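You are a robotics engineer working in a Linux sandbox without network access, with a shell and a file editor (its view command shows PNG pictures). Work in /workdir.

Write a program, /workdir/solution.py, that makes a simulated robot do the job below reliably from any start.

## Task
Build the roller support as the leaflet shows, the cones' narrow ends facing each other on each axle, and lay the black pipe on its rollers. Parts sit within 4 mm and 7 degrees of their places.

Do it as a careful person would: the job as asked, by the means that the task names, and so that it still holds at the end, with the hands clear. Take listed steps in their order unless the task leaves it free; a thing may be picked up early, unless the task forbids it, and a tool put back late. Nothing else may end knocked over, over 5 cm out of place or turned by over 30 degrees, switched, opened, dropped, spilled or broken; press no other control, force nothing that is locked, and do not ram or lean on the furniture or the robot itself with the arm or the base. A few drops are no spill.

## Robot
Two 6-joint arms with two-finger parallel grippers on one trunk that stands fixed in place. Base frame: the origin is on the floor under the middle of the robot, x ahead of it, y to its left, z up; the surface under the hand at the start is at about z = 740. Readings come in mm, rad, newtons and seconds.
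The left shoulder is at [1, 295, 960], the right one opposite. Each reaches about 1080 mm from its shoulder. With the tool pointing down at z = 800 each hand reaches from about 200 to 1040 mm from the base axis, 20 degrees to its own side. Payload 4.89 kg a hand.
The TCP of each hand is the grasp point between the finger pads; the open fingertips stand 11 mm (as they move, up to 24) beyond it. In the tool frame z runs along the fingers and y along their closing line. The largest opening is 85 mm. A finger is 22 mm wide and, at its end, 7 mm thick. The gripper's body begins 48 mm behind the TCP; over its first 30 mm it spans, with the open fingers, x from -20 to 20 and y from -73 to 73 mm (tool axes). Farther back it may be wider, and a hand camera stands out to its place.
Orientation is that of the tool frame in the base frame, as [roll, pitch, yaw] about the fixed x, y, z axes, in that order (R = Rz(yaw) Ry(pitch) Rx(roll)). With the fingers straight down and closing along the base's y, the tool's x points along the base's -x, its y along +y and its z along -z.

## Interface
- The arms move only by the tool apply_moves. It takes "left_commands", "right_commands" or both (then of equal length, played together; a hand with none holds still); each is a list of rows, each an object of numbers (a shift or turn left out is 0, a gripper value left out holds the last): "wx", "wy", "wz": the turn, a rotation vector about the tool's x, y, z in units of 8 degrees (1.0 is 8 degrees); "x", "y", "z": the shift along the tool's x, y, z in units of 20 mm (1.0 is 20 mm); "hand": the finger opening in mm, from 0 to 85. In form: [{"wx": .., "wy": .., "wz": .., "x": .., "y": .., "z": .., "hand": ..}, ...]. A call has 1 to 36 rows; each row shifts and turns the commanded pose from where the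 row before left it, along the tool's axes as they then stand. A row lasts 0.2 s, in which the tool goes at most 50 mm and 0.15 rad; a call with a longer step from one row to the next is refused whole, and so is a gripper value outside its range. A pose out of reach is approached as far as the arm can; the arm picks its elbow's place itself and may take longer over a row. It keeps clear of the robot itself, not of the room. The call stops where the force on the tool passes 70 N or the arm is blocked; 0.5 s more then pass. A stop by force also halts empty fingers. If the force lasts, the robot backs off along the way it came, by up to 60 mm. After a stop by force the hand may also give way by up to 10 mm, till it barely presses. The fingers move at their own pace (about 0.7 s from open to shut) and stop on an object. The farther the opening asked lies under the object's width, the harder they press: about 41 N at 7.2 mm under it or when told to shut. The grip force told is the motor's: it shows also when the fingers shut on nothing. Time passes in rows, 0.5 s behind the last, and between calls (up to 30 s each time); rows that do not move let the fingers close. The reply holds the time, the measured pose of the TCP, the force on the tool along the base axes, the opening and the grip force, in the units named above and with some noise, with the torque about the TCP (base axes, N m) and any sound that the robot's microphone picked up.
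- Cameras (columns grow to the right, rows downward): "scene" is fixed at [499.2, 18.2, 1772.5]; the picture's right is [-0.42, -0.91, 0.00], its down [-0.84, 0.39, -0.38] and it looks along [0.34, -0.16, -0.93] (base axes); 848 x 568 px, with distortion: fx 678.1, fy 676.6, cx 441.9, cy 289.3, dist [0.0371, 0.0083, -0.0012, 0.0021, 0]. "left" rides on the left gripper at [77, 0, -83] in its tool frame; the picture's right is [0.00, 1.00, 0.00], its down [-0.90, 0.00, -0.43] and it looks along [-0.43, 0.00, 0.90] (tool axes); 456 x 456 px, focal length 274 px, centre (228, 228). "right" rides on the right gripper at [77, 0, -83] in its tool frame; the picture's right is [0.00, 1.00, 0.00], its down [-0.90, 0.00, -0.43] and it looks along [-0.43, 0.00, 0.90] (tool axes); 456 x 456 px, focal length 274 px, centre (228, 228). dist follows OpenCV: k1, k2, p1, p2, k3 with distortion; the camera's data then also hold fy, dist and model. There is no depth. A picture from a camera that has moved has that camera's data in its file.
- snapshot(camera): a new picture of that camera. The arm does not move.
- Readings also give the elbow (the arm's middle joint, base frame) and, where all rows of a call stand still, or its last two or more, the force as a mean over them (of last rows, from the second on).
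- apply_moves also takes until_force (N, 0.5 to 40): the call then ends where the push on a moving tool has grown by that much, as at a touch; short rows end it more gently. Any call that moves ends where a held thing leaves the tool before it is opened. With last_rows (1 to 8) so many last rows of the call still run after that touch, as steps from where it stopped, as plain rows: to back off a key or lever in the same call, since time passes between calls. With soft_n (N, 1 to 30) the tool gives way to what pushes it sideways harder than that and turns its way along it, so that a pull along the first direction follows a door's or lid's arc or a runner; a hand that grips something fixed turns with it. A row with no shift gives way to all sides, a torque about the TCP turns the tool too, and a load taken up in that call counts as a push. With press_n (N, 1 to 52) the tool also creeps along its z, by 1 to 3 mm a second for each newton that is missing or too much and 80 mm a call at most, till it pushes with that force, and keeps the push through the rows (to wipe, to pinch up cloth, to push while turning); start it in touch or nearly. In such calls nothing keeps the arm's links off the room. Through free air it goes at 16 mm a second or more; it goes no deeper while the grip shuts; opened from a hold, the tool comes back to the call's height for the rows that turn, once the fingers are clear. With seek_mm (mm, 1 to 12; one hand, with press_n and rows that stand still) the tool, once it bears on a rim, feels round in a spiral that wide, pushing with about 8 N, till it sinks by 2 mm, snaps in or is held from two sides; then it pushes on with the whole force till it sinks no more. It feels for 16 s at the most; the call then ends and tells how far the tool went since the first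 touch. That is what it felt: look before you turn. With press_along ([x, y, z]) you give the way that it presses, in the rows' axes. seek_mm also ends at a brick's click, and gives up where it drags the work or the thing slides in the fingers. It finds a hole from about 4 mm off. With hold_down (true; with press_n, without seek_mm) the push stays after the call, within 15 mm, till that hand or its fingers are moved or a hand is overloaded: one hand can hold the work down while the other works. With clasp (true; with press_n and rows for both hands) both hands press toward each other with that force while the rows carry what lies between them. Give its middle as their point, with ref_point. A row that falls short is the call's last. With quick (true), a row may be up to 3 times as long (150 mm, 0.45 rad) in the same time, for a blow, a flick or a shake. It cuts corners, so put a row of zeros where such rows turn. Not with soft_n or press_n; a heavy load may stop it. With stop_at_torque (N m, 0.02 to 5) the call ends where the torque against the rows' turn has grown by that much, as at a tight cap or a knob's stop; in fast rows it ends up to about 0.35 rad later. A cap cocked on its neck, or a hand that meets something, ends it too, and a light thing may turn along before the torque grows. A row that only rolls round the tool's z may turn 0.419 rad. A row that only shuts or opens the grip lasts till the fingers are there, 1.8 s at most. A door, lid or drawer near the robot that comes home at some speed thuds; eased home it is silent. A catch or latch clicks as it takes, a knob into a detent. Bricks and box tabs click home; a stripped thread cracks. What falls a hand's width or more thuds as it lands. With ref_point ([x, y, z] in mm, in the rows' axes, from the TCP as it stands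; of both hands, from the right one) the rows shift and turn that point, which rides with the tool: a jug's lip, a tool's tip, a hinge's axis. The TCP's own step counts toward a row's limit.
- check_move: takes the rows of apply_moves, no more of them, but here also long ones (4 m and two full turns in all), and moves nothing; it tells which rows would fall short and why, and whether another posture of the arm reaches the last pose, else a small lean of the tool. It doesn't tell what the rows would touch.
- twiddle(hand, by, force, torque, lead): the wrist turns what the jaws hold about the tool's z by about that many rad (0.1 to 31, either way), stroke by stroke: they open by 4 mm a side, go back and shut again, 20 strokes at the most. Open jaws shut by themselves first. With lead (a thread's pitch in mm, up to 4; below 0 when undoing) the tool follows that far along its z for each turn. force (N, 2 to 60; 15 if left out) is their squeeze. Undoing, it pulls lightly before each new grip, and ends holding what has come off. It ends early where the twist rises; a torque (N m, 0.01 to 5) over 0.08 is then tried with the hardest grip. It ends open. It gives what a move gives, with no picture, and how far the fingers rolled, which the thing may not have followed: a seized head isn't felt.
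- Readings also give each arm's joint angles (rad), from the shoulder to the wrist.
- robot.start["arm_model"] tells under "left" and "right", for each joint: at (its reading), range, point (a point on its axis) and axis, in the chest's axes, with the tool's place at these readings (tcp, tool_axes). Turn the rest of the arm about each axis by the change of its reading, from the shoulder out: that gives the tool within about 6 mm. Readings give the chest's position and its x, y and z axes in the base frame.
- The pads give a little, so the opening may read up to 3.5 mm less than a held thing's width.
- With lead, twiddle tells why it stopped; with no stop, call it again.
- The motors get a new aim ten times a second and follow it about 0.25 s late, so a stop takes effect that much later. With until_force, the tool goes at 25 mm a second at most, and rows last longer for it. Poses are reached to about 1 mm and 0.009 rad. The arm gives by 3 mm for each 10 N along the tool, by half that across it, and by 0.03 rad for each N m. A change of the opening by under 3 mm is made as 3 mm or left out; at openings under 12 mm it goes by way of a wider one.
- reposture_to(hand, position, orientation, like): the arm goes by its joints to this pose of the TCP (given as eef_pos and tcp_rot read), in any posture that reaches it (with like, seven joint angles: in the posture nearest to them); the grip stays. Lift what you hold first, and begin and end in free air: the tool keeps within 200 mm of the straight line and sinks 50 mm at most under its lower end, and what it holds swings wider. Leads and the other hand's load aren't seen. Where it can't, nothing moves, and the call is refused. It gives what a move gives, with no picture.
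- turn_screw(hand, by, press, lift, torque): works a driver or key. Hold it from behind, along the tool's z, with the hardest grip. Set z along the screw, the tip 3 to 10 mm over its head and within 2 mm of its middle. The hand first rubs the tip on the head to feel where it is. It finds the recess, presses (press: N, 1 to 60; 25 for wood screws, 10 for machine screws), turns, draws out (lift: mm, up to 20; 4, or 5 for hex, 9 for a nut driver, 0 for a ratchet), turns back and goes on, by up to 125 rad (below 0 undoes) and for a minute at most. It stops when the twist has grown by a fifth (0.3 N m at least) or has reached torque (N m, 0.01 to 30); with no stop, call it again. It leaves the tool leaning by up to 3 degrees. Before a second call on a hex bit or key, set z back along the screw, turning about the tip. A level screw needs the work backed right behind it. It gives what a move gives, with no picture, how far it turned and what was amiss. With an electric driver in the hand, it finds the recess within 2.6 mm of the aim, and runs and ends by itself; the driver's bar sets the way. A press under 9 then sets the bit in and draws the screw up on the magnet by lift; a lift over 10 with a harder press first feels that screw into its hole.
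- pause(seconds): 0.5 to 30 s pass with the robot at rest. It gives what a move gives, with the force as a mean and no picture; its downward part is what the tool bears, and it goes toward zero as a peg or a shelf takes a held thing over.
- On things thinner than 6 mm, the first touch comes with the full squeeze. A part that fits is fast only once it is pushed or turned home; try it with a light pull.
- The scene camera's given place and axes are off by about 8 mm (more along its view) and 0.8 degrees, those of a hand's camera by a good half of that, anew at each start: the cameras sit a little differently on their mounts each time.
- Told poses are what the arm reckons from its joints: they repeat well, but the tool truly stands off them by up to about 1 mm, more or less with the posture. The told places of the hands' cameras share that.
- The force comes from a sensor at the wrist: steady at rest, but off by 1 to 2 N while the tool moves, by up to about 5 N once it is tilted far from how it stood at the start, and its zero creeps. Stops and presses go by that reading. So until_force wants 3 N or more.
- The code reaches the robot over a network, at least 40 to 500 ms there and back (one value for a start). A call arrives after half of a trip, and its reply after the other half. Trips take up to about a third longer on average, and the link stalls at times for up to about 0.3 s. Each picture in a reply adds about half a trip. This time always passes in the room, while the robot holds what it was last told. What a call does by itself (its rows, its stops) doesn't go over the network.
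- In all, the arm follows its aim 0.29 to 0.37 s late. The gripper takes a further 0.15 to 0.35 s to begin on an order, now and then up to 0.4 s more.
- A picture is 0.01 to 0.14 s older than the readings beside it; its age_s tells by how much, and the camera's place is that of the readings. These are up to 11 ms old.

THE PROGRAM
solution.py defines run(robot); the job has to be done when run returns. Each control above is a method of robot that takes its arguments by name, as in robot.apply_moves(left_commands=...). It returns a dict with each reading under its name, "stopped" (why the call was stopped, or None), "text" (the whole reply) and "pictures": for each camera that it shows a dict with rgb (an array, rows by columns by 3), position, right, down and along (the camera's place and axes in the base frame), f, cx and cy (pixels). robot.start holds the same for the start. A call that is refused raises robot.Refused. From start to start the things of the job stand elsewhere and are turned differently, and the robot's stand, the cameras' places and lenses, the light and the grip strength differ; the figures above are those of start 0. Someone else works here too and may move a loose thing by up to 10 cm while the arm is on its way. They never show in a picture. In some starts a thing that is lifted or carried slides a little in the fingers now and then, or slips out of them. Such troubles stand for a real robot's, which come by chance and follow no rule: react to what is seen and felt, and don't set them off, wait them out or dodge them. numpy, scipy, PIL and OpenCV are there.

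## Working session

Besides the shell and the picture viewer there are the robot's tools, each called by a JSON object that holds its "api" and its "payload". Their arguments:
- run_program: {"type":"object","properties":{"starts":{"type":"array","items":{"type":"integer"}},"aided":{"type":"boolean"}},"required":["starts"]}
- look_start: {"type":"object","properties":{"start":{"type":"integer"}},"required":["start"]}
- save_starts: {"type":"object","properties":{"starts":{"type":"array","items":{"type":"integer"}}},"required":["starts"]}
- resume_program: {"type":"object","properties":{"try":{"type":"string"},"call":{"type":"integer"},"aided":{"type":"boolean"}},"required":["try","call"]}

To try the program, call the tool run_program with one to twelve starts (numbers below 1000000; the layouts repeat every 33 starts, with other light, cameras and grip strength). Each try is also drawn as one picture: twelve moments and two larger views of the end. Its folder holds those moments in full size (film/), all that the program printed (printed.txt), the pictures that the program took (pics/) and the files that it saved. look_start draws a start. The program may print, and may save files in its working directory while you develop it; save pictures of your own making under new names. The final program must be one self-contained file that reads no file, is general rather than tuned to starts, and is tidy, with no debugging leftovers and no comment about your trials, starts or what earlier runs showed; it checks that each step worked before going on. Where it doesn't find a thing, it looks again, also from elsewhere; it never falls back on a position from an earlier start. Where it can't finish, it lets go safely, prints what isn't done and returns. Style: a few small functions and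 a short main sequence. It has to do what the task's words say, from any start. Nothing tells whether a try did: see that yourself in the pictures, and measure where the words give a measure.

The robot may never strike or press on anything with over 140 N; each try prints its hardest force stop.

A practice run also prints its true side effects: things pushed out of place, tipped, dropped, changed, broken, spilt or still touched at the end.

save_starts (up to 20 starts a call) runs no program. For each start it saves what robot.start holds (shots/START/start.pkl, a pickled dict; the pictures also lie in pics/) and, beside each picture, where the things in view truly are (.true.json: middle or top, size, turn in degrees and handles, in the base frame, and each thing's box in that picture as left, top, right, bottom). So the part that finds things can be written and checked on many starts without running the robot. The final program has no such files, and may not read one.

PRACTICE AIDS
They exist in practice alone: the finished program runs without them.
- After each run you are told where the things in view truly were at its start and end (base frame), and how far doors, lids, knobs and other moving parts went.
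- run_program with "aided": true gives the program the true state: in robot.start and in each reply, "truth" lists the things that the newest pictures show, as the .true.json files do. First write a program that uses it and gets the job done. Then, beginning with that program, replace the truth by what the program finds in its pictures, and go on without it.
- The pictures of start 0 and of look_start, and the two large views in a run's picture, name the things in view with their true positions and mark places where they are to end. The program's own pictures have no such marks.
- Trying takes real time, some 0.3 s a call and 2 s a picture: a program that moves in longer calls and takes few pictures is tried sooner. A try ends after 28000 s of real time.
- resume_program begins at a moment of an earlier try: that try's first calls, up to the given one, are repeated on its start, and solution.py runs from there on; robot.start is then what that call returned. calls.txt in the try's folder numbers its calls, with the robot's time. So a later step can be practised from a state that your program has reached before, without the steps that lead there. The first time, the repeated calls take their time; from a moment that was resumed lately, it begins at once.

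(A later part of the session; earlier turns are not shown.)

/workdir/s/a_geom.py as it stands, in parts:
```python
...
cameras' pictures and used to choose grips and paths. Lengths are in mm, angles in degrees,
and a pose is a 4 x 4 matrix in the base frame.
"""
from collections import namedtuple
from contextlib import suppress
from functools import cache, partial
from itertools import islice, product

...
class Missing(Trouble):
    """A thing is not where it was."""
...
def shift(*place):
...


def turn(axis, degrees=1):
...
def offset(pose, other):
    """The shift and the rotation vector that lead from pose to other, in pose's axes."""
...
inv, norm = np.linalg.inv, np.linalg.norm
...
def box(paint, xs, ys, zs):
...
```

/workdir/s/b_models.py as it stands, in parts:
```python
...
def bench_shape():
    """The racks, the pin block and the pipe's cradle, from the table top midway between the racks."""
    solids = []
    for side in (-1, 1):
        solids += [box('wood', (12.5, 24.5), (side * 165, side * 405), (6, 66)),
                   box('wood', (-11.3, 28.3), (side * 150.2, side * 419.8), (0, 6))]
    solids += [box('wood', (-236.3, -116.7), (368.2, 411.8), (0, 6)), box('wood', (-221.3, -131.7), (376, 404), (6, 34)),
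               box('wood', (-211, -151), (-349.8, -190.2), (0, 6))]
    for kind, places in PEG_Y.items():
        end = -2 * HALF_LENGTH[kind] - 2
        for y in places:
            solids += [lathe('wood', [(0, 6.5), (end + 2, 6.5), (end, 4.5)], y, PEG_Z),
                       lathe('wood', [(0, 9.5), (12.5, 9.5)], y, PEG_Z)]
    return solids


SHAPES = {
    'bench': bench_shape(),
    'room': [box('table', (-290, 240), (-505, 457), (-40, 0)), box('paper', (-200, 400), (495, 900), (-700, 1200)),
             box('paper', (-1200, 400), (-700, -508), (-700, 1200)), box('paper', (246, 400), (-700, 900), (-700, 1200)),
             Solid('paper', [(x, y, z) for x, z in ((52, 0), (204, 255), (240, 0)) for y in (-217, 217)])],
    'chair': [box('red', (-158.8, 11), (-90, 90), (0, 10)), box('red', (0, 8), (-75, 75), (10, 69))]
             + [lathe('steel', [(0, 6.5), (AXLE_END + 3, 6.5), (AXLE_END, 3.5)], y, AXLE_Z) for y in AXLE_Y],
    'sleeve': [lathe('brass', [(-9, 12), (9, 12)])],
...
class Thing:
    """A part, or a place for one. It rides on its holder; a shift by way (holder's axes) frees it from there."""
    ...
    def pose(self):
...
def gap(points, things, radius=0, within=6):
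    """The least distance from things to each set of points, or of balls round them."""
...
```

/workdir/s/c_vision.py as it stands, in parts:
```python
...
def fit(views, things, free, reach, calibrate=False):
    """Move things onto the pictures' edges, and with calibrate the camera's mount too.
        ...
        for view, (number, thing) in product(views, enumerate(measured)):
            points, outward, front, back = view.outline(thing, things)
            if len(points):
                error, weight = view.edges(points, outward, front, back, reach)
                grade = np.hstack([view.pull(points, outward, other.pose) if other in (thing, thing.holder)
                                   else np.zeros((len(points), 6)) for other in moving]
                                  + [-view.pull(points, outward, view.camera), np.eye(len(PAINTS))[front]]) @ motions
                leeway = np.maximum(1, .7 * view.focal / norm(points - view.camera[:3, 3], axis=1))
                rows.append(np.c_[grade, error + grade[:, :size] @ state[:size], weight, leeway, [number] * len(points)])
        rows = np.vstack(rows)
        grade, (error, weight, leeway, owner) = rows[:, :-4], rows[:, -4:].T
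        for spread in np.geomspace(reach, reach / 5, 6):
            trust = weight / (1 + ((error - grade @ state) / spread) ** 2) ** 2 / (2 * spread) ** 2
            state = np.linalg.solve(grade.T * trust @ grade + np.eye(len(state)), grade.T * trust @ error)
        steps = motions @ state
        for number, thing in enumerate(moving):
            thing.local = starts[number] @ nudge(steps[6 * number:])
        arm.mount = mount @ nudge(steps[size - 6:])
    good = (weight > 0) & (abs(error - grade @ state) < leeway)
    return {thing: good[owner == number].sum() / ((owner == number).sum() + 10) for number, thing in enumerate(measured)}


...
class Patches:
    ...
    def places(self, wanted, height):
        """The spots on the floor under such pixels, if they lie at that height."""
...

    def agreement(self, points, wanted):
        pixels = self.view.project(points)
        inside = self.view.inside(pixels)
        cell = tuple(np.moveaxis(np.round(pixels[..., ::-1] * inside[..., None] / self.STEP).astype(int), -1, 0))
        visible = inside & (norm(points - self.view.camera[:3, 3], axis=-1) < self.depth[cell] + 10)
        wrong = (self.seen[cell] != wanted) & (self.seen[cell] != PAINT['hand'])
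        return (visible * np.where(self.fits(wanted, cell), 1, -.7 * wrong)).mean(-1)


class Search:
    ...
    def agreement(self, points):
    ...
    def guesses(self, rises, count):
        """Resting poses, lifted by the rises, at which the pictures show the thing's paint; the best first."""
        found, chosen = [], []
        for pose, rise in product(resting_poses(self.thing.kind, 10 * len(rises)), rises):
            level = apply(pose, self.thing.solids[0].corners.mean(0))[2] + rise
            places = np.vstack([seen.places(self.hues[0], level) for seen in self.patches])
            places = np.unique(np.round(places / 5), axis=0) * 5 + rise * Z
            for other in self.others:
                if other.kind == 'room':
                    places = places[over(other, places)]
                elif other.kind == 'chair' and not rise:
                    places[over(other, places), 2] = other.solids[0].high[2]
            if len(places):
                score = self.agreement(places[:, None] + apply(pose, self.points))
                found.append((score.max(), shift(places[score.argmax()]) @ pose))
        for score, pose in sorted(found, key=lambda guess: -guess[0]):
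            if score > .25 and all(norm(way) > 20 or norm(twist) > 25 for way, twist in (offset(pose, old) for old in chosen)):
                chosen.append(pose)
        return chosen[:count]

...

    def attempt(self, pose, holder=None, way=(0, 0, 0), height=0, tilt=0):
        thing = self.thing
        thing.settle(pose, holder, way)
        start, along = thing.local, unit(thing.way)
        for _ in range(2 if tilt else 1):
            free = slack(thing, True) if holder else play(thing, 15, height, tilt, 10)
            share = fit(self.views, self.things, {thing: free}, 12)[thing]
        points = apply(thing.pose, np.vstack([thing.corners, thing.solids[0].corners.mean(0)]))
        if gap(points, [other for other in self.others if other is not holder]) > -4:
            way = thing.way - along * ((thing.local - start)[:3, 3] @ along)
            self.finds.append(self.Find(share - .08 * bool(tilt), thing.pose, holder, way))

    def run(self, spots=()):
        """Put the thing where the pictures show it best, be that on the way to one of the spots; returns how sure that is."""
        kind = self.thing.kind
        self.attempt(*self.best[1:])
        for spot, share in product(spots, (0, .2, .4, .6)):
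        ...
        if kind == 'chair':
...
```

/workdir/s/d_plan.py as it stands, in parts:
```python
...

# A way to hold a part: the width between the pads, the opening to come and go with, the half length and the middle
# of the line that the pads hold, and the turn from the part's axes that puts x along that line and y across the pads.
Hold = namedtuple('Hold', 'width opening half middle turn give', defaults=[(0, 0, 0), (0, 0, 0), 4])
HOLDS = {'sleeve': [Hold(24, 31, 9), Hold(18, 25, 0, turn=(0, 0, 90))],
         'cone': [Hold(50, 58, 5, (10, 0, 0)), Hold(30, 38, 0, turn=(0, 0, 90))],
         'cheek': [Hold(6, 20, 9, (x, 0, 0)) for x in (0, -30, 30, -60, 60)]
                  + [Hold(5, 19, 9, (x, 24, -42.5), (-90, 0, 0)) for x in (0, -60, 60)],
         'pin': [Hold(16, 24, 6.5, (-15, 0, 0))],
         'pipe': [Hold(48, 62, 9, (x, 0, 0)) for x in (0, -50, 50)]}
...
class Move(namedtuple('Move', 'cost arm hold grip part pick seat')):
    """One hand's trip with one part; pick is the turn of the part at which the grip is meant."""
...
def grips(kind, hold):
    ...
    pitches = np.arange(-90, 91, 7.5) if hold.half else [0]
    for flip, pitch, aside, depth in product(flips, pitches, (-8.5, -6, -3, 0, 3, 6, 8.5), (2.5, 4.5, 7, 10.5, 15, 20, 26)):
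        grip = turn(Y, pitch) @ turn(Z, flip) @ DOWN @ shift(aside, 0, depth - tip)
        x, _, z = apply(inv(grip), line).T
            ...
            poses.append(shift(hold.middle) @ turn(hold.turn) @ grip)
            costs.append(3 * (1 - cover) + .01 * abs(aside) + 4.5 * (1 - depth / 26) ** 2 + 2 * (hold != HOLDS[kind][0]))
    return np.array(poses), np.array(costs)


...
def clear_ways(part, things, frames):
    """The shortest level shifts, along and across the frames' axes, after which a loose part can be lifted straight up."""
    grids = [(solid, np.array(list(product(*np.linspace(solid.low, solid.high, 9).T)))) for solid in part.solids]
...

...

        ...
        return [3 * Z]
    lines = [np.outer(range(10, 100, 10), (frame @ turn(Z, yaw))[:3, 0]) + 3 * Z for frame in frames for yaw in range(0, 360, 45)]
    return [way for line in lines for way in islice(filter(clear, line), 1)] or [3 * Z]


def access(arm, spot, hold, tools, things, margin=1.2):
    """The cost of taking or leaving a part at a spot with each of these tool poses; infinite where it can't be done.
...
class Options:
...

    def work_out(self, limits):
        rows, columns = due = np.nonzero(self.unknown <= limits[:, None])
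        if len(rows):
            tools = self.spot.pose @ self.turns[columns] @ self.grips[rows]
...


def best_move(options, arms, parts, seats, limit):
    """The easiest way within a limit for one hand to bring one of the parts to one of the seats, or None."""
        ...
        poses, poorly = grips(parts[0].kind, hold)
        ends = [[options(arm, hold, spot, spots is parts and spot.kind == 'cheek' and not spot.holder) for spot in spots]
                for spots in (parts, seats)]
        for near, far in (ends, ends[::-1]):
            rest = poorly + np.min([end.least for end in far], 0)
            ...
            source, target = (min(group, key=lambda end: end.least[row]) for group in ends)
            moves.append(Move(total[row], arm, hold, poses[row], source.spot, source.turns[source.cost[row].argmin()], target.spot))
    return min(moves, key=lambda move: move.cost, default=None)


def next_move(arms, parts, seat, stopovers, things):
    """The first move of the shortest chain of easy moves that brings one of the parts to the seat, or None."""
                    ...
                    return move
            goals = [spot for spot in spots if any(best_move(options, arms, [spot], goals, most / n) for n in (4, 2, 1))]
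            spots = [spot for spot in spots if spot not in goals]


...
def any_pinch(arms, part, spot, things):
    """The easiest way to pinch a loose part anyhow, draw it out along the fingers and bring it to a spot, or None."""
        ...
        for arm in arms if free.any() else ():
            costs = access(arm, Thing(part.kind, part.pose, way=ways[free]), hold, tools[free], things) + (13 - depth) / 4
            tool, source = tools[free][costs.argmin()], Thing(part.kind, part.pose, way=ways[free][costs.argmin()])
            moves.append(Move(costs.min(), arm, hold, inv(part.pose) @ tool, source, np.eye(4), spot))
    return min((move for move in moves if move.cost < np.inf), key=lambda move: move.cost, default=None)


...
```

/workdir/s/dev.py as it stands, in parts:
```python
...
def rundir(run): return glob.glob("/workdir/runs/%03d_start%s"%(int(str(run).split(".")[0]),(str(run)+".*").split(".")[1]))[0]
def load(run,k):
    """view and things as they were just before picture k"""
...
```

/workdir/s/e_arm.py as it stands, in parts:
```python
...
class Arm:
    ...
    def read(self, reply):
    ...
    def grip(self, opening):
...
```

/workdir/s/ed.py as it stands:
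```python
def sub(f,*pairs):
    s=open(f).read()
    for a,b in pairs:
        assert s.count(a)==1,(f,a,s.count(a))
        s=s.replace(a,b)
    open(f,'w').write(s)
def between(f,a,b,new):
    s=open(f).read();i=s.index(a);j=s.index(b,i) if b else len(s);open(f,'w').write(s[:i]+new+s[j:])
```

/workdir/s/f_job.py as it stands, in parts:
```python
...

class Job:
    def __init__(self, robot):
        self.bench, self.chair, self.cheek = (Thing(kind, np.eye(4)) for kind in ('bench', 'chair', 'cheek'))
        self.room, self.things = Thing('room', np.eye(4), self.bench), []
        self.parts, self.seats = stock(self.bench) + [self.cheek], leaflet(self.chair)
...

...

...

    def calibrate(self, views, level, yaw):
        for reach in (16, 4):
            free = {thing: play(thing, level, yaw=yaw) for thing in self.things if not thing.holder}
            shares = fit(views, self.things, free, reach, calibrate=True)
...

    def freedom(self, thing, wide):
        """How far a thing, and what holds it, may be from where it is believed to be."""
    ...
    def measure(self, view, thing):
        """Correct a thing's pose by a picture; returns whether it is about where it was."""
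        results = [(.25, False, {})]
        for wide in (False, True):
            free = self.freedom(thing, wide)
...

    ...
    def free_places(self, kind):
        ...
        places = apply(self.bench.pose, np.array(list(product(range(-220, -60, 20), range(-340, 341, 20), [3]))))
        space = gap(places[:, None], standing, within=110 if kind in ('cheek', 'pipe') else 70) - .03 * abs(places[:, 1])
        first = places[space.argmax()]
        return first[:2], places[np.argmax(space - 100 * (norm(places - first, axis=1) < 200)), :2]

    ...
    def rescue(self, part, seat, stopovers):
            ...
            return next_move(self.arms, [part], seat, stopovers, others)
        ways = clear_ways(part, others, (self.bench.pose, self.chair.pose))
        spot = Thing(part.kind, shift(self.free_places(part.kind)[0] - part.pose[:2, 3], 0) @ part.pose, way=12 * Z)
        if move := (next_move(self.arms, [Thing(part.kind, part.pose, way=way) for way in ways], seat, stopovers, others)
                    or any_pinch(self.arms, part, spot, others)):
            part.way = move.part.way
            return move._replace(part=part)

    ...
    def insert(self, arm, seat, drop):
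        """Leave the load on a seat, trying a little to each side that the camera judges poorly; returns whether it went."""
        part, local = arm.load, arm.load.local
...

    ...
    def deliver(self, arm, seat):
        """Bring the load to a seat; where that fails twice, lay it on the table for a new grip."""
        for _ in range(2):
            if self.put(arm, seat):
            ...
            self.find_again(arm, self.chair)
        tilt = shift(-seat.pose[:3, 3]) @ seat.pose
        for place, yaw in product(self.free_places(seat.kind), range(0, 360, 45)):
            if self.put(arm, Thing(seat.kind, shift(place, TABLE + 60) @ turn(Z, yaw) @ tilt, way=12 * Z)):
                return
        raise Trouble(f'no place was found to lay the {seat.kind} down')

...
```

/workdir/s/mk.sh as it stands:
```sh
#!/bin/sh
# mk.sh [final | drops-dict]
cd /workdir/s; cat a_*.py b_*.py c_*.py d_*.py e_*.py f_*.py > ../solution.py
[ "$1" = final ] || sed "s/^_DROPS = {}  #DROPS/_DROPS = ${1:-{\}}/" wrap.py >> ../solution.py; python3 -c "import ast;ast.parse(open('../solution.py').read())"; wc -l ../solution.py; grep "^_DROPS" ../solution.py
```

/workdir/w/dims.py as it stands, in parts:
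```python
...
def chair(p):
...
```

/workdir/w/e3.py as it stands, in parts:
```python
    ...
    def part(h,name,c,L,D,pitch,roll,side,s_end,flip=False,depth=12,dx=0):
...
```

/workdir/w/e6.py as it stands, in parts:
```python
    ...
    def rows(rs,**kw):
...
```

```bash
cd /workdir/s; cat > t31.py <<'EOF'
exec(open('/workdir/s/dev.py').read())
import re
j=Job.__new__(Job)
for run in ('34.30','34.31','34.10','33.21'):
  L=open(rundir(run)+'/log.txt').read()
  for k,kind in re.findall(r'see p(\d+) (pipe|cheek)',L):
    out=[]
    for d in (0,6,12,25,45):
        v,T=load(run,int(k));t=[t for t in T if t.kind==kind][0];j.things=T;j.bench=[t for t in T if t.kind=='bench'][0]
        p=t.pose;t.local=t.local@shift(d,0,0);s=[]
        for wide in(0,1):
            free=j.freedom(t,wide);b={o:o.local for o in free};s.append((fit([v],T,free,14 if wide else 5)[t]-.12*wide,norm((t.pose-p)[:3,3])))
            for o in b:o.local=b[o]
        out.append('%.2f(%.0f)'%max(s))
    print(run,k,kind,*out)
EOF
python3 t31.py
```

```text
34.30 76 cheek 0.82(1) 0.82(1) 0.82(1) 0.67(25) 0.61(45)
34.30 79 cheek 0.78(1) 0.78(6) 0.70(12) 0.45(25) 0.29(45)
34.30 88 pipe 0.92(1) 0.81(1) 0.43(6) 0.45(25) 0.46(45)
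34.30 91 pipe 0.78(0) 0.77(0) 0.77(0) 0.14(25) 0.13(45)
34.31 66 cheek 0.89(1) 0.77(1) 0.72(12) 0.64(25) 0.51(45)
34.31 69 cheek 0.73(0) 0.65(6) 0.55(12) 0.31(25) 0.16(45)
34.31 78 pipe 0.91(1) 0.77(1) 0.42(6) 0.38(25) 0.45(45)
34.31 81 pipe 0.80(0) 0.68(0) 0.68(0) 0.17(25) 0.15(45)
34.10 55 cheek 0.93(0) 0.81(0) 0.81(0) 0.67(25) 0.58(45)
34.10 58 cheek 0.81(0) 0.78(6) 0.77(12) 0.47(25) 0.21(45)
34.10 67 pipe 0.94(1) 0.81(1) 0.49(5) 0.41(25) 0.46(45)
34.10 70 pipe 0.86(0) 0.74(0) 0.74(0) 0.27(25) 0.25(45)
33.21 65 cheek 0.85(1) 0.78(1) 0.78(1) 0.66(25) 0.61(45)
33.21 68 cheek 0.86(0) 0.81(6) 0.73(12) 0.45(25) 0.29(45)
33.21 77 pipe 0.96(0) 0.83(0) 0.47(5) 0.45(25) 0.47(45)
33.21 80 pipe 0.88(0) 0.76(0) 0.76(0) 0.23(25) 0.22(45)
```

```bash
cd /workdir/s; cp -r /workdir/s /workdir/s_bak1; cat > /tmp/e.py <<'EOF'
exec(open('ed.py').read())
sub('a_geom.py',('''and a pose is a 4 x 4 matrix in the base frame.
''','''and a pose is a 4 x 4 matrix in the base frame.

After a survey of the table the seats are filled in the leaflet's order: choose a hand and a
grip, look, take the part, look, feel it onto its seat, and look again. A part that has been
moved or has slipped out of the fingers is searched for and fetched from where it lies.
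'''))
sub('b_models.py',("""    solids += [box('wood', (-236.3, -116.7), (368.2, 411.8), (0, 6)), box('wood', (-221.3, -131.7), (376, 404), (6, 34)),
""","""    solids += [box('wood', (-236.3, -116.7), (368.2, 411.8), (0, 6)),
               box('wood', (-221.3, -131.7), (376, 404), (6, 34)),
"""),
("""    'room': [box('table', (-290, 240), (-505, 457), (-40, 0)), box('paper', (-200, 400), (495, 900), (-700, 1200)),
             box('paper', (-1200, 400), (-700, -508), (-700, 1200)), box('paper', (246, 400), (-700, 900), (-700, 1200)),
""","""    'room': [box('table', (-290, 240), (-505, 457), (-40, 0)),
             box('paper', (-200, 400), (495, 900), (-700, 1200)),
             box('paper', (-1200, 400), (-700, -508), (-700, 1200)),
             box('paper', (246, 400), (-700, 900), (-700, 1200)),
"""),
("SHAPES = {\n","# The room is the table, the shelves, two walls and the leaflet's stand, in the bench's axes.\nSHAPES = {\n"))
sub('c_vision.py',("""                rows.append(np.c_[grade, error + grade[:, :size] @ state[:size], weight, leeway, [number] * len(points)])
""","""                error = error + grade[:, :size] @ state[:size]
                rows.append(np.c_[grade, error, weight, leeway, [number] * len(points)])
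"""),
("""    return {thing: good[owner == number].sum() / ((owner == number).sum() + 10) for number, thing in enumerate(measured)}
""","""    return {thing: good[owner == i].sum() / ((owner == i).sum() + 10) for i, thing in enumerate(measured)}
"""),
("""            if score > .25 and all(norm(way) > 20 or norm(twist) > 25 for way, twist in (offset(pose, old) for old in chosen)):
""","""            offsets = (offset(pose, old) for old in chosen)
            if score > .25 and all(norm(way) > 20 or norm(twist) > 25 for way, twist in offsets):
"""),
('''"""Put the thing where the pictures show it best, be that on the way to one of the spots; returns how sure that is."""''',
 '''"""Put the thing where the pictures show it best, lying free or at a spot; returns how sure that is."""'''),
('''    def agreement(self, points, wanted):
''','''    def agreement(self, points, wanted):
        """How well each set of points shows the wanted hues."""
'''),
('''    def attempt(self, pose, holder=None, way=(0, 0, 0), height=0, tilt=0):
''','''    def attempt(self, pose, holder=None, way=(0, 0, 0), height=0, tilt=0):
        """Fit the thing from a first guess, and note the result unless it runs into something."""
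'''))
sub('d_plan.py',("""    for flip, pitch, aside, depth in product(flips, pitches, (-8.5, -6, -3, 0, 3, 6, 8.5), (2.5, 4.5, 7, 10.5, 15, 20, 26)):
""","""    asides, depths = (-8.5, -6, -3, 0, 3, 6, 8.5), (2.5, 4.5, 7, 10.5, 15, 20, 26)
    for flip, pitch, aside, depth in product(flips, pitches, asides, depths):
"""),
("""            costs.append(3 * (1 - cover) + .01 * abs(aside) + 4.5 * (1 - depth / 26) ** 2 + 2 * (hold != HOLDS[kind][0]))
    return np.array(poses), np.array(costs)
""","""            costs.append(3 * (1 - cover) + .01 * abs(aside) + 4.5 * (1 - depth / 26) ** 2)
    return np.array(poses), np.array(costs) + 2 * (hold != HOLDS[kind][0])
"""),
('''"""The shortest level shifts, along and across the frames' axes, after which a loose part can be lifted straight up."""''',
 '''"""The shortest level shifts, along and across the frames' axes, after which a loose part can be lifted."""'''),
("""    lines = [np.outer(range(10, 100, 10), (frame @ turn(Z, yaw))[:3, 0]) + 3 * Z for frame in frames for yaw in range(0, 360, 45)]
""","""    lines = [np.outer(range(10, 100, 10), (frame @ turn(Z, yaw))[:3, 0]) + 3 * Z
             for frame, yaw in product(frames, range(0, 360, 45))]
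"""),
("""        ends = [[options(arm, hold, spot, spots is parts and spot.kind == 'cheek' and not spot.holder) for spot in spots]
                for spots in (parts, seats)]
""","""        ends = [[options(arm, hold, spot, spot.kind == 'cheek' and not spot.holder) for spot in parts],
                [options(arm, hold, spot, False) for spot in seats]]
"""),
("""            moves.append(Move(total[row], arm, hold, poses[row], source.spot, source.turns[source.cost[row].argmin()], target.spot))
""","""            pick = source.turns[source.cost[row].argmin()]
            moves.append(Move(total[row], arm, hold, poses[row], source.spot, pick, target.spot))
"""),
("""            goals = [spot for spot in spots if any(best_move(options, arms, [spot], goals, most / n) for n in (4, 2, 1))]
""","""            goals = [spot for spot in spots
                     if any(best_move(options, arms, [spot], goals, most / n) for n in (4, 2, 1))]
"""),
("""            costs = access(arm, Thing(part.kind, part.pose, way=ways[free]), hold, tools[free], things) + (13 - depth) / 4
""","""            costs = access(arm, Thing(part.kind, part.pose, way=ways[free]), hold, tools[free], things)
"""),
("moves.append(Move(costs.min(), arm, hold, inv(part.pose) @ tool, source, np.eye(4), spot))","moves.append(Move(costs.min() + (13 - depth) / 4, arm, hold, inv(part.pose) @ tool, source, np.eye(4), spot))"),
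("""# A way to hold a part: the width between the pads, the opening to come and go with, the half length and the middle
# of the line that the pads hold, and the turn from the part's axes that puts x along that line and y across the pads.
""","""# A way to hold a part: the width between the pads, the opening to come and go with, the half length and the middle
# of the line that the pads hold, the turn from the part's axes that puts x along that line and y across the pads,
# and by how much a good grip may read under the width.
"""),
("""    def work_out(self, limits):
""","""    def work_out(self, limits):
        \"\"\"Replace the lower bounds that are within each grip's limit by the true costs.\"\"\"
"""))
sub('f_job.py',("""        space = gap(places[:, None], standing, within=110 if kind in ('cheek', 'pipe') else 70) - .03 * abs(places[:, 1])
""","""        ample = 110 if kind in ('cheek', 'pipe') else 70
        space = gap(places[:, None], standing, within=ample) - .03 * abs(places[:, 1])
"""),
("""        ways = clear_ways(part, others, (self.bench.pose, self.chair.pose))
""","""        ways = clear_ways(part, others, (self.bench.pose, self.chair.pose))
        sources = [Thing(part.kind, part.pose, way=way) for way in ways]
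"""),
("""        if move := (next_move(self.arms, [Thing(part.kind, part.pose, way=way) for way in ways], seat, stopovers, others)
                    or any_pinch(self.arms, part, spot, others)):
""","""        if move := next_move(self.arms, sources, seat, stopovers, others) or any_pinch(self.arms, part, spot, others):
"""),
('''"""Leave the load on a seat, trying a little to each side that the camera judges poorly; returns whether it went."""''',
 '''"""Leave the load on a seat, also trying a little to either side; returns whether it went."""'''),
("""        results = [(.25, False, {})]
""","""        results = [(.55 if thing.kind == 'pipe' else .25, False, {})]  # A pipe's sides match anywhere along it.
"""),
("""        tilt = shift(-seat.pose[:3, 3]) @ seat.pose
""","""        part, tilt = arm.load, shift(-seat.pose[:3, 3]) @ seat.pose
"""),
("""turn(Z, yaw) @ tilt, way=12 * Z)):
                return
""","""turn(Z, yaw) @ tilt, way=12 * Z)):
                raise Missing(part)
"""),
("lay it on the table for a new grip.\"\"\"\n        for _","lay it on the table to be found and gripped anew.\"\"\"\n        for _"),
("""    def calibrate(self, views, level, yaw):
""","""    def calibrate(self, views, level, yaw):
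        \"\"\"Fit a camera's mount together with the things that stand on the table.\"\"\"
"""),
("""class Job:
""","""class Job:
    \"\"\"What is known of the table, and the steps of the work.\"\"\"

"""))
EOF
python3 /tmp/e.py; awk 'length>120{print FILENAME":"FNR":"$0}' [a-f]_*.py; python3 t3.py 20 0; ./mk.sh
```

```text
d_plan.py:196:            moves.append(Move(costs.min() + (13 - depth) / 4, arm, hold, inv(part.pose) @ tool, source, np.eye(4), spot))
20 67s R:1.9d20 R:2.4d20 R:0.3d20 R:0.1d26 R:1.6d20 R:2.5d20 R:2.5d20 R:6.6d10 L:11.9d4>table>R:0.2d26 R:2.8d10 R:3.4d11 R:1.0d20
0 12s R:1.9d20 R:2.7d20 R:0.3d20 R:0.1d26 R:2.6d15 L:2.3d15 R:2.6d20 R:8.2d7>peg>R:2.1d26 R:0.4d26 R:3.2d11 L:3.8d10 R:1.0d20
1376 ../solution.py
_DROPS = {}
```

```bash
cd /workdir/s; python3 - <<'EOF'
exec(open('ed.py').read())
sub('d_plan.py',("""            tool, source = tools[free][costs.argmin()], Thing(part.kind, part.pose, way=ways[free][costs.argmin()])
            moves.append(Move(costs.min() + (13 - depth) / 4, arm, hold, inv(part.pose) @ tool, source, np.eye(4), spot))
""","""            best = costs.argmin()
            grip, source = inv(part.pose) @ tools[free][best], Thing(part.kind, part.pose, way=ways[free][best])
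            moves.append(Move(costs[best] + (13 - depth) / 4, arm, hold, grip, source, np.eye(4), spot))
"""))
EOF
./mk.sh "{8: .6, 9: .6, 10: .6, 11: .7}"
```

```text
1377 ../solution.py
_DROPS = {8: .6, 9: .6, 10: .6, 11: .7}
```

{"api": "run_program", "payload": {"starts": [8,11,12,20,18,23,2], "aided": true}}

```text
start 8: the program ran to its end; ended at 1839 s after 500 calls; force stops 0; side effects: none; picture: runs/035_start8/film.png
truly, at the start (base frame, mm): roller chair middle [787.0, -212.0, 774.0], turned -49.0 degrees; spacer sleeve middle [888.0, 197.0, 794.0], turned -90.0 degrees; cone roller middle [881.0, 135.0, 794.0], turned -90.0 degrees; cone roller middle [881.0, 55.0, 794.0], turned -90.0 degrees; spacer sleeve middle [888.0, -7.0, 794.0], turned -90.0 degrees; linch pin middle [690.0, 200.0, 774.0], turned -90.0 degrees; spacer sleeve middle [888.0, -373.0, 794.0], turned -90.0 degrees; cone roller middle [881.0, -435.0, 794.0], turned -90.0 degrees; cone roller middle [881.0, -515.0, 794.0], turned -90.0 degrees; spacer sleeve middle [888.0, -577.0, 794.0], turned -90.0 degrees; linch pin middle [750.0, 200.0, 774.0], turned -90.0 degrees; front cheek middle [724.0, 30.0, 769.0], turned -80.0 degrees; heating pipe middle [716.0, -460.0, 770.0], turned -180.0 degrees
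truly, at the end (base frame, mm): roller chair middle [787.0, -212.0, 774.0], turned -49.0 degrees; spacer sleeve middle [744.0, -183.0, 794.0], turned -49.0 degrees; cone roller middle [762.0, -167.0, 794.0], turned 131.0 degrees; cone roller middle [828.0, -243.0, 794.0], turned 131.0 degrees; spacer sleeve middle [803.0, -132.0, 794.0], turned -49.0 degrees; linch pin middle [690.0, 200.0, 774.0], turned -90.0 degrees; spacer sleeve middle [869.0, -207.0, 794.0], turned -49.0 degrees; cone roller middle [850.0, -223.0, 794.0], turned -49.0 degrees; cone roller middle [785.0, -147.0, 794.0], turned -49.0 degrees; spacer sleeve middle [810.0, -258.0, 794.0], turned -49.0 degrees; linch pin middle [750.0, 200.0, 774.0], turned -90.0 degrees; front cheek middle [832.0, 31.0, 744.0], turned -96.0 degrees; heating pipe middle [716.0, -460.0, 770.0], turned -180.0 degrees
Stopped, as a cheek could not be fitted. Not fitted: cheek, pin, pin, pipe

start 11: the program ran to its end; ended at 993 s after 320 calls; force stops 0; side effects: none; picture: runs/035_start11/film.png
truly, at the start (base frame, mm): roller chair middle [800.0, -135.0, 774.0], turned -100.0 degrees; spacer sleeve middle [888.0, 247.0, 794.0], turned -90.0 degrees; cone roller middle [881.0, 185.0, 794.0], turned -90.0 degrees; cone roller middle [881.0, 105.0, 794.0], turned -90.0 degrees; spacer sleeve middle [888.0, 43.0, 794.0], turned -90.0 degrees; linch pin middle [690.0, 250.0, 774.0], turned -90.0 degrees; spacer sleeve middle [888.0, -323.0, 794.0], turned -90.0 degrees; cone roller middle [881.0, -385.0, 794.0], turned -90.0 degrees; cone roller middle [881.0, -465.0, 794.0], turned -90.0 degrees; spacer sleeve middle [888.0, -527.0, 794.0], turned -90.0 degrees; linch pin middle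 [750.0, 250.0, 774.0], turned -90.0 degrees; front cheek middle [701.0, 118.0, 769.0], turned -126.0 degrees; heating pipe middle [716.0, -410.0, 770.0], turned -180.0 degrees
truly, at the end (base frame, mm): roller chair middle [800.0, -135.0, 774.0], turned -100.0 degrees; spacer sleeve middle [795.0, -84.0, 794.0], turned -100.0 degrees; cone roller middle [819.0, -88.0, 794.0], turned 80.0 degrees; cone roller middle [802.0, -186.0, 794.0], turned 80.0 degrees; spacer sleeve middle [872.0, -97.0, 794.0], turned -100.0 degrees; linch pin middle [757.0, -178.0, 802.0], turned 5.0 degrees; spacer sleeve middle [855.0, -196.0, 794.0], turned -100.0 degrees; cone roller middle [832.0, -191.0, 794.0], turned -100.0 degrees; cone roller middle [849.0, -93.0, 794.0], turned -100.0 degrees; spacer sleeve middle [779.0, -182.0, 794.0], turned -100.0 degrees; linch pin middle [775.0, -79.0, 802.0], turned -85.0 degrees; front cheek middle [761.0, -129.0, 779.0], turned -100.0 degrees; heating pipe middle [825.0, -140.0, 835.0], turned -10.0 degrees

start 12: the program ran to its end; ended at 1527 s after 509 calls; force stops 0; side effects: none; picture: runs/035_start12/film.png
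truly, at the start (base frame, mm): roller chair middle [783.0, -166.0, 774.0], turned -175.0 degrees; spacer sleeve middle [888.0, 247.0, 794.0], turned -90.0 degrees; cone roller middle [881.0, 185.0, 794.0], turned -90.0 degrees; cone roller middle [881.0, 105.0, 794.0], turned -90.0 degrees; spacer sleeve middle [888.0, 43.0, 794.0], turned -90.0 degrees; linch pin middle [690.0, 250.0, 774.0], turned -90.0 degrees; spacer sleeve middle [888.0, -323.0, 794.0], turned -90.0 degrees; cone roller middle [881.0, -385.0, 794.0], turned -90.0 degrees; cone roller middle [881.0, -465.0, 794.0], turned -90.0 degrees; spacer sleeve middle [888.0, -527.0, 794.0], turned -90.0 degrees; linch pin middle [750.0, 250.0, 774.0], turned -90.0 degrees; front cheek middle [779.0, 74.0, 769.0], turned 74.0 degrees; heating pipe middle [716.0, -410.0, 770.0], turned -180.0 degrees
truly, at the end (base frame, mm): roller chair middle [783.0, -166.0, 774.0], turned -175.0 degrees; spacer sleeve middle [832.0, -149.0, 794.0], turned -175.0 degrees; cone roller middle [834.0, -173.0, 794.0], turned 5.0 degrees; cone roller middle [735.0, -181.0, 794.0], turned 5.0 degrees; spacer sleeve middle [839.0, -227.0, 794.0], turned -175.0 degrees; linch pin middle [731.0, -135.0, 802.0], turned -175.0 degrees; spacer sleeve middle [739.0, -235.0, 794.0], turned -175.0 degrees; cone roller middle [737.0, -211.0, 794.0], turned -175.0 degrees; cone roller middle [837.0, -203.0, 794.0], turned -175.0 degrees; spacer sleeve middle [733.0, -158.0, 794.0], turned -175.0 degrees; linch pin middle [831.0, -127.0, 802.0], turned -166.0 degrees; front cheek middle [779.0, -127.0, 779.0], turned -175.0 degrees; heating pipe middle [786.0, -192.0, 835.0], turned -85.0 degrees

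start 20: the program ran to its end; ended at 1166 s after 383 calls; force stops 0; side effects: rs pin0 on the floor; picture: runs/035_start20/film.png
truly, at the start (base frame, mm): roller chair middle [789.0, -194.0, 774.0], turned -81.0 degrees; spacer sleeve middle [888.0, 197.0, 794.0], turned -90.0 degrees; cone roller middle [881.0, 135.0, 794.0], turned -90.0 degrees; cone roller middle [881.0, 55.0, 794.0], turned -90.0 degrees; spacer sleeve middle [888.0, -7.0, 794.0], turned -90.0 degrees; linch pin middle [690.0, 200.0, 774.0], turned -90.0 degrees; spacer sleeve middle [888.0, -373.0, 794.0], turned -90.0 degrees; cone roller middle [881.0, -435.0, 794.0], turned -90.0 degrees; cone roller middle [881.0, -515.0, 794.0], turned -90.0 degrees; spacer sleeve middle [888.0, -577.0, 794.0], turned -90.0 degrees; linch pin middle [750.0, 200.0, 774.0], turned -90.0 degrees; front cheek middle [1013.0, 122.0, 769.0], turned 67.0 degrees; heating pipe middle [716.0, -460.0, 770.0], turned -180.0 degrees
truly, at the end (base frame, mm): roller chair middle [789.0, -194.0, 774.0], turned -81.0 degrees; spacer sleeve middle [768.0, -147.0, 794.0], turned -81.0 degrees; cone roller middle [792.0, -143.0, 794.0], turned 99.0 degrees; cone roller middle [807.0, -242.0, 794.0], turned 99.0 degrees; spacer sleeve middle [845.0, -135.0, 794.0], turned -81.0 degrees; linch pin middle [560.0, -111.0, 8.0], turned 1.0 degrees; spacer sleeve middle [861.0, -234.0, 794.0], turned -81.0 degrees; cone roller middle [837.0, -237.0, 794.0], turned -81.0 degrees; cone roller middle [822.0, -139.0, 794.0], turned -81.0 degrees; spacer sleeve middle [783.0, -246.0, 794.0], turned -81.0 degrees; linch pin middle [750.0, 200.0, 774.0], turned -90.0 degrees; front cheek middle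 [750.0, -199.0, 779.0], turned -81.0 degrees; heating pipe middle [716.0, -460.0, 770.0], turned -180.0 degrees
Stopped, as the pin is lost. Not fitted: pin, pin, pipe

start 18: the program ran to its end; ended at 798 s after 280 calls; force stops 0; side effects: none; picture: runs/035_start18/film.png
truly, at the start (base frame, mm): roller chair middle [784.0, -225.0, 774.0], turned 87.0 degrees; spacer sleeve middle [888.0, 197.0, 794.0], turned -90.0 degrees; cone roller middle [881.0, 135.0, 794.0], turned -90.0 degrees; cone roller middle [881.0, 55.0, 794.0], turned -90.0 degrees; spacer sleeve middle [888.0, -7.0, 794.0], turned -90.0 degrees; linch pin middle [690.0, 200.0, 774.0], turned -90.0 degrees; spacer sleeve middle [888.0, -373.0, 794.0], turned -90.0 degrees; cone roller middle [881.0, -435.0, 794.0], turned -90.0 degrees; cone roller middle [881.0, -515.0, 794.0], turned -90.0 degrees; spacer sleeve middle [888.0, -577.0, 794.0], turned -90.0 degrees; linch pin middle [750.0, 200.0, 774.0], turned -90.0 degrees; front cheek middle [717.0, 23.0, 769.0], turned 96.0 degrees; heating pipe middle [716.0, -460.0, 770.0], turned -180.0 degrees
truly, at the end (base frame, mm): roller chair middle [784.0, -225.0, 774.0], turned 87.0 degrees; spacer sleeve middle [794.0, -275.0, 794.0], turned 87.0 degrees; cone roller middle [770.0, -274.0, 794.0], turned -93.0 degrees; cone roller middle [776.0, -174.0, 794.0], turned -93.0 degrees; spacer sleeve middle [716.0, -271.0, 794.0], turned 87.0 degrees; linch pin middle [822.0, -178.0, 802.0], turned -139.0 degrees; spacer sleeve middle [722.0, -171.0, 794.0], turned 87.0 degrees; cone roller middle [746.0, -172.0, 794.0], turned 87.0 degrees; cone roller middle [740.0, -272.0, 794.0], turned 87.0 degrees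; spacer sleeve middle [800.0, -175.0, 794.0], turned 87.0 degrees; linch pin middle [820.0, -255.0, 776.0], turned 6.0 degrees; front cheek middle [823.0, -227.0, 779.0], turned 87.0 degrees; heating pipe middle [716.0, -460.0, 770.0], turned -180.0 degrees
Stopped, as no hand can bring a pin. Not fitted: pin, pipe

start 23: the program ran to its end; ended at 1218 s after 426 calls; force stops 0; side effects: none; picture: runs/035_start23/film.png
truly, at the start (base frame, mm): roller chair middle [727.0, -141.0, 774.0], turned 90.0 degrees; spacer sleeve middle [888.0, 297.0, 794.0], turned -90.0 degrees; cone roller middle [882.0, 235.0, 794.0], turned -90.0 degrees; cone roller middle [882.0, 155.0, 794.0], turned -90.0 degrees; spacer sleeve middle [888.0, 93.0, 794.0], turned -90.0 degrees; linch pin middle [690.0, 300.0, 774.0], turned -90.0 degrees; spacer sleeve middle [887.0, -273.0, 794.0], turned -90.0 degrees; cone roller middle [881.0, -335.0, 794.0], turned -90.0 degrees; cone roller middle [881.0, -415.0, 794.0], turned -90.0 degrees; spacer sleeve middle [887.0, -477.0, 794.0], turned -90.0 degrees; linch pin middle [750.0, 300.0, 774.0], turned -90.0 degrees; front cheek middle [774.0, 148.0, 769.0], turned -95.0 degrees; heating pipe middle [715.0, -360.0, 770.0], turned -180.0 degrees
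truly, at the end (base frame, mm): roller chair middle [727.0, -141.0, 774.0], turned 90.0 degrees; spacer sleeve middle [740.0, -191.0, 794.0], turned 90.0 degrees; cone roller middle [716.0, -191.0, 794.0], turned -90.0 degrees; cone roller middle [716.0, -91.0, 794.0], turned -90.0 degrees; spacer sleeve middle [662.0, -191.0, 794.0], turned 90.0 degrees; linch pin middle [762.0, -92.0, 802.0], turned -75.0 degrees; cone roller middle [686.0, -91.0, 794.0], turned 90.0 degrees; cone roller middle [686.0, -191.0, 794.0], turned 90.0 degrees; spacer sleeve middle [740.0, -91.0, 794.0], turned 90.0 degrees; linch pin middle [762.0, -191.0, 802.0], turned -90.0 degrees; front cheek middle [766.0, -142.0, 779.0], turned 90.0 degrees; heating pipe middle [701.0, -141.0, 835.0], turned -179.0 degrees

start 2: the program ran to its end; ended at 1274 s after 434 calls; force stops 0; side effects: none; picture: runs/035_start2/film.png
truly, at the start (base frame, mm): roller chair middle [791.0, -138.0, 774.0], turned 171.0 degrees; spacer sleeve middle [938.0, 197.0, 794.0], turned -90.0 degrees; cone roller middle [932.0, 135.0, 794.0], turned -90.0 degrees; cone roller middle [932.0, 55.0, 794.0], turned -90.0 degrees; spacer sleeve middle [937.0, -7.0, 794.0], turned -90.0 degrees; linch pin middle [740.0, 200.0, 774.0], turned -90.0 degrees; spacer sleeve middle [937.0, -373.0, 794.0], turned -90.0 degrees; cone roller middle [931.0, -435.0, 794.0], turned -90.0 degrees; cone roller middle [931.0, -515.0, 794.0], turned -90.0 degrees; spacer sleeve middle [937.0, -577.0, 794.0], turned -90.0 degrees; linch pin middle [800.0, 200.0, 774.0], turned -90.0 degrees; front cheek middle [780.0, 61.0, 769.0], turned -45.0 degrees; heating pipe middle [765.0, -460.0, 770.0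], turned -180.0 degrees
truly, at the end (base frame, mm): roller chair middle [791.0, -138.0, 774.0], turned 171.0 degrees; spacer sleeve middle [843.0, -133.0, 794.0], turned 171.0 degrees; cone roller middle [839.0, -157.0, 794.0], turned -9.0 degrees; cone roller middle [740.0, -142.0, 794.0], turned -9.0 degrees; spacer sleeve middle [831.0, -210.0, 794.0], turned 171.0 degrees; linch pin middle [746.0, -96.0, 802.0], turned -69.0 degrees; spacer sleeve middle [732.0, -195.0, 794.0], turned 171.0 degrees; cone roller middle [735.0, -171.0, 794.0], turned 171.0 degrees; cone roller middle [834.0, -186.0, 794.0], turned 171.0 degrees; spacer sleeve middle [744.0, -118.0, 794.0], turned 171.0 degrees; linch pin middle [846.0, -111.0, 802.0], turned -24.0 degrees; front cheek middle [796.0, -100.0, 779.0], turned 171.0 degrees; heating pipe middle [788.0, -164.0, 835.0], turned 81.0 degrees
```

```bash
cd /workdir/s; python3 chk.py 35 | cut -c1-260
```

```text
== 035_start2 OK  1.3 1.3 1.1 1.0 1.4 1.1 1.2 1.2 1.7/0 1.2/5 0.3/6 1.3/0 
  566.5 pin L2.6 DROP snd Xput [p55 pin 0.75 e1 t90/90] [p58 pin 0.73 e1 t90/90] 
  773.8 pin R3.8 DROP snd Xput [p74 pin 0.65 e1 t90/90] [p77 pin 0.61 e1 t90/90] 
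  920.0 pin L11.0 !travel Xtake [p88 pin 0.86 e0 t90/90] [p91 pin 0.87 e0 t90/90] 
  997.4 pin L11.2 !travel Xtake [p98 pin 0.81 e0 t90/90] [p101 pin 0.89 e0 t90/90] 
  1136.8 pipe R1.0 DROP snd Xput [p113 pipe 0.78 e6 t90/90] [p116 pipe 0.88 e2 t90/90] 
== 035_start8 BAD 1.0 1.1 1.3 1.1 1.1 1.1 1.0 1.1 280.9/-47 475.5/0 398.8/0 287.7/-41 Stopped, as a cheek could not be fitted. Not fitted: cheek, pin, pin, pipe
  238.7 cone R0.1 Xput [p34 cone 0.77 e1 t90/92] [p37 cone 0.86 e1 t90/90] 
  574.4 cheek R0.2 DROP snd Xput [p61 cheek 0.80 e27 t117/121] [p64 cheek 0.69 e31 t117/124] 
  684.9 cheek L7.7h5>via Xtake [p72 cheek 0.83 e31 t117/124] [p75 cheek 0.79 e31 t117/124] 
  811.4 cheek R7.7h5>via Xtake [p83 cheek 0.83 e31 t117/124] [p86 cheek 0.78 e31 t117/124] 
  939.5 cheek R8.3h5>via Xtake [p94 cheek 0.83 e31 t117/124] [p97 cheek 0.70 e30 t117/126] 
  1059.8 cheek R3.9h6>via Xtake [p105 cheek 0.82 e30 t117/126] [p108 cheek 0.76 e30 t117/126] 
  1187.5 cheek R3.9h7>via Xtake [p116 cheek 0.82 e30 t117/126] [p119 cheek 0.78 e30 t117/126] 
  1313.8 cheek L3.9h7>via Xtake [p127 cheek 0.82 e30 t117/126] [p130 cheek 0.76 e30 t117/126] 
  1440.3 cheek L3.9h5>via Xtake [p138 cheek 0.82 e30 t117/126] [p141 cheek 0.78 e30 t117/126] 
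  1567.0 cheek L3.9h5>via Xtake [p149 cheek 0.82 e30 t117/126] [p152 cheek 0.76 e30 t117/126] 
  1698.9 cheek L3.9h7>via Xtake [p160 cheek 0.82 e30 t117/126] [p163 cheek 0.78 e30 t117/126] Xfill
== 035_start11 OK  1.2 1.2 1.1 1.0 1.0 1.2 1.1 1.4 1.6/0 0.2/6 1.0/6 1.0/0 
  725.6 pin L3.3 leant !travel !line_up 
  828.4 pipe R1.0 DROP snd Xput [p72 pipe 0.85 e1 t90/90] [p75 pipe 0.88 e1 t90/90] 
== 035_start12 OK  1.0 1.3 1.0 1.3 1.4 1.1 1.5 1.1 1.4/0 1.0/5 1.3/5 1.0/0 
  241.0 cone R0.1 SLIP snd Xtravel [p31 cone 0.86 e1 t0/180] [p34 cone 0.91 e1 t0/180] 
  679.5 cheek R0.4 DROP snd Xput [p66 cheek 0.96 e1 t0/0] [p69 cheek 0.89 e1 t0/0] 
  876.1 pin R3.9 DROP snd Xput [p85 pin 0.67 e0 t90/89] [p88 pin 0.61 e1 t90/89] 
  1025.6 pin R4.1>via sliderr[-1.1 -0.4 -23.9] tilt90/90 
  1119.2 pin R4.5hANY>via Xdeliver [p121 pin 0.68 e1 t90/90] [p124 pin 0.72 e1 t90/90] 
  1380.6 pipe R1.0 DROP Xput [p136 pipe 0.85 e1 t90/90] [p139 pipe 0.86 e1 t90/90] 
== 035_start18 BAD 1.2 1.2 1.4 1.3 1.2 1.1 1.3 1.2 1.2/0 1.2/6 34.1/138 248.9/3 Stopped, as no hand can bring a pin. Not fitted: pin, pipe
  132.0 sleeve R2.7 sliderr[0.6 0 -0.5] tilt93/90 
  488.4 cheek R0.2 SLIP Xapproach [p52 cheek 0.90 e2 t0/1] [p55 cheek 0.90 e2 t0/0] 
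  679.9 pin R2.9 DROP snd Xput [p71 pin 0.52 e18 t42/90] [p74 pin 0.43 e18 t42/100] Xplan
== 035_start20 BAD 1.3 1.2 1.0 1.3 1.3 1.0 1.5 1.1 1.7/0 449.9/0 351.2/0 294.9/-9 Stopped, as the pin is lost. Not fitted: pin, pin, pipe
  572.4 cheek R0.2 DROP Xput [p55 cheek 0.25 e113 t84/0] [p57 cheek 0.35 e113 t84/0] [p60 cheek 0.23 e32 t84/90] [p62 cheek 0.47 e26 t84/18] [p65 cheek 0.85 e2 t84/84] 
  808.0 cheek R7.4 !approach 
  865.4 pin R2.6 DROP snd Xput snd [p81 pin 0.12 e342 t180/175] [p83 pin 0.29 e352 t180/177] [p86 pin 0.23 e351 t180/178] [p88 pin 0.73 e4 t180/178] [p91 pin 0.08 e62 t180/179] [p93 pin 0.00 e62 t180/179] [p95 pin 0.00 e62 t180/179] [p97 pin 0.00 e62 t180/179]
== 035_start23 OK  1.0 1.0 1.0 1.0 1.0 1.0 1.0 1.0 1.6/0 1.0/6 0.0/4 0.7/1 
  183.8 cone R0.7 SLIP snd Xtravel [p27 cone 0.95 e1 t0/180] [p30 cone 0.96 e1 t0/180] 
  274.3 cone R10.9>via SLIP Xapproach [p39 cone 0.93 e1 t119/61] [p42 cone 0.91 e1 t119/61] 
  712.9 cheek L0.8 !slide_home 
  780.9 pin L2.4 DROP snd Xput [p78 pin 0.69 e1 t81/82] [p81 pin 0.81 e0 t81/82] 
  924.7 pin R11.9 Xput [p96 pin 0.87 e2 t174/175] [p99 pin 0.89 e2 t174/175] 
  1092.6 pipe R1.0 !travel Xtake [p110 pipe 0.90 e1 t90/90] [p113 pipe 0.87 e1 t90/90] 
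```

```bash
cd /workdir/s; grep -h -B2 "TROUBLE travel" ../runs/035_start{2,11,23}/log.txt | cut -c1-250; grep -h "DROP pin" -B2 ../runs/035_start20/log.txt | cut -c1-200; sed -n '/^1025.6/,/^11[0-9][0-9].*PLAN/p' ../runs/035_start12/log.txt | grep -v "search" | cut -c1-200
```

```text
 920.0 c317   see p81 pin 0.82[0.1 0 0 0 0 0] 0.80[0.4 -0.1 0 0 0 -0.6] -> err[-0.6 0.3 0] tilt90/90 
 920.0 c317 PLAN pin left cost 11.0 hold 0 from [744.4 -290.7 748.0] to [845.9 -111.0 802.0] held [1.0 0 32.4] axis [-0.5 0 0.9] 0.4s
 928.9 c319  TROUBLE travel False
--
 997.4 c341   search p91 pin 0.87 [745.0 -290.6 748.0 0.2 -0.1 -0.5] None err[0 0.4 0] tilt90/90 0.9s
 997.4 c341 PLAN pin left cost 11.2 hold 0 from [745.0 -290.6 748.0] to [845.9 -111.0 802.0] held [-1.0 0 32.4] axis [0.5 0 0.9] 0.4s
1011.5 c344  TROUBLE travel False
--
 752.7 c248   STOP left row 8 (left hand): the arm was blocked (forearm on somethin [733.1, 201.5, 901.2] F [0.1, 0.2, -0.9] w 15.2
 752.7 c248   SOUND ['the left forearm leant on something, up to 59 N']
 752.7 c248  TROUBLE travel False
--
1092.6 c384   see p103 pin 0.22[-0.1 -0.1 0 0 0 0] 0.87[0.9 -1.2 -1.4 -0.1 -1.1 3.1] -> err[0.6 1.8 -0.9] tilt176/177 
1092.6 c384 PLAN pipe right cost 1.0 hold 0 from [715.3 -359.1 769.5] to [700.5 -140.0 835.7] held [0 0 1.7] axis [-1.0 0 0] 0.5s
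1102.9 c386  TROUBLE travel False
 865.4 c281 PLAN pin right cost 2.6 hold 0 from [689.4 200.1 774.5] to [760.9 -248.6 802.0] held [-8.0 0 28.3] axis [-0.1 0 1.0] 1.0s
 871.8 c283   see p74 pin 0.83[-0.2 0 0 0 0 -0.1] 0.83[0.4 -0.2 -0.1 -0.1 -0.2 -0.7] -> err[-1.0 0.5 0.7] tilt180/180 
 892.6 c288 DROP pin at [720.6 -123.2 870.3]
1025.6 c348   see p92 pin 0.66[0.2 0.5 0 0 0 0] 0.74[0.3 0.7 0 0 0 -1.0] -> err[1.2 -0.3 0] tilt90/90 
1025.6 c348 PLAN pin right cost 4.1 hold 0 from [696.2 17.7 748.0] to [814.4 -0.3 748.0] held [-15.0 0 19.4] axis [-1.0 0 0] 1.1s
1036.2 c351   see p93 pin 0.26[-0.2 0.4 0 0 0 0] 0.54[-0.3 1.6 0 0 0 0.2] -> err[-0.4 -0.7 0] tilt90/90 
1055.2 c357   held p94 pin 0.64[-0.2 -0.3 0 0 0 0] 1  err[-1.2 0 0.4] tilt90/90
1060.6 c359   held p95 pin 0.42[-0.1 0.1 0 0 0 0] 6 SLID [0 0 0] [0 0 23.9] err[-1.1 -0.4 -23.9] tilt90/90
1071.8 c365   see p96 pin 0.20[0 0.3 0 0 0 0] 0.82[8.2 1.1 0 0 0 -0.6] -> err[0.7 -0.5 -5.3] tilt90/90 
1071.8 c365 PLAN pin left cost 5.0 hold ANY from [822.7 0.5 742.7] to [716.3 -0.3 742.7] held [-9.6 -0.2 34.4] axis [-0.9 0 0.4] 4.5s
1084.8 c368   see p97 pin 0.43[0 -0.3 0 0 0 0] 0.74[2.8 -0.6 0 0 0 -0.8] -> err[3.5 -1.2 -5.3] tilt90/90 
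1103.4 c374   held p98 pin 0.28[0.4 0.2 0 0 0 0] 6  err[4.0 -0.4 -5.3] tilt90/90
1109.1 c376   held p99 pin 0.26[0.1 0.1 0 0 0 0] 6  err[3.7 -0.7 -5.0] tilt90/90
1119.2 c382   see p100 pin 0.71[-0.4 -0.4 0 0 0 0] 0.73[-0.7 -0.8 0 0 0 -1.0] -> err[3.4 -0.5 -4.8] tilt90/90 
1119.2 c382 PLAN pin right cost 4.5 hold ANY from [715.4 -1.5 743.2] to [816.3 -0.3 743.2] held [-17.8 -0.1 23.2] axis [-1.0 0 -0.2] 3.8s
```

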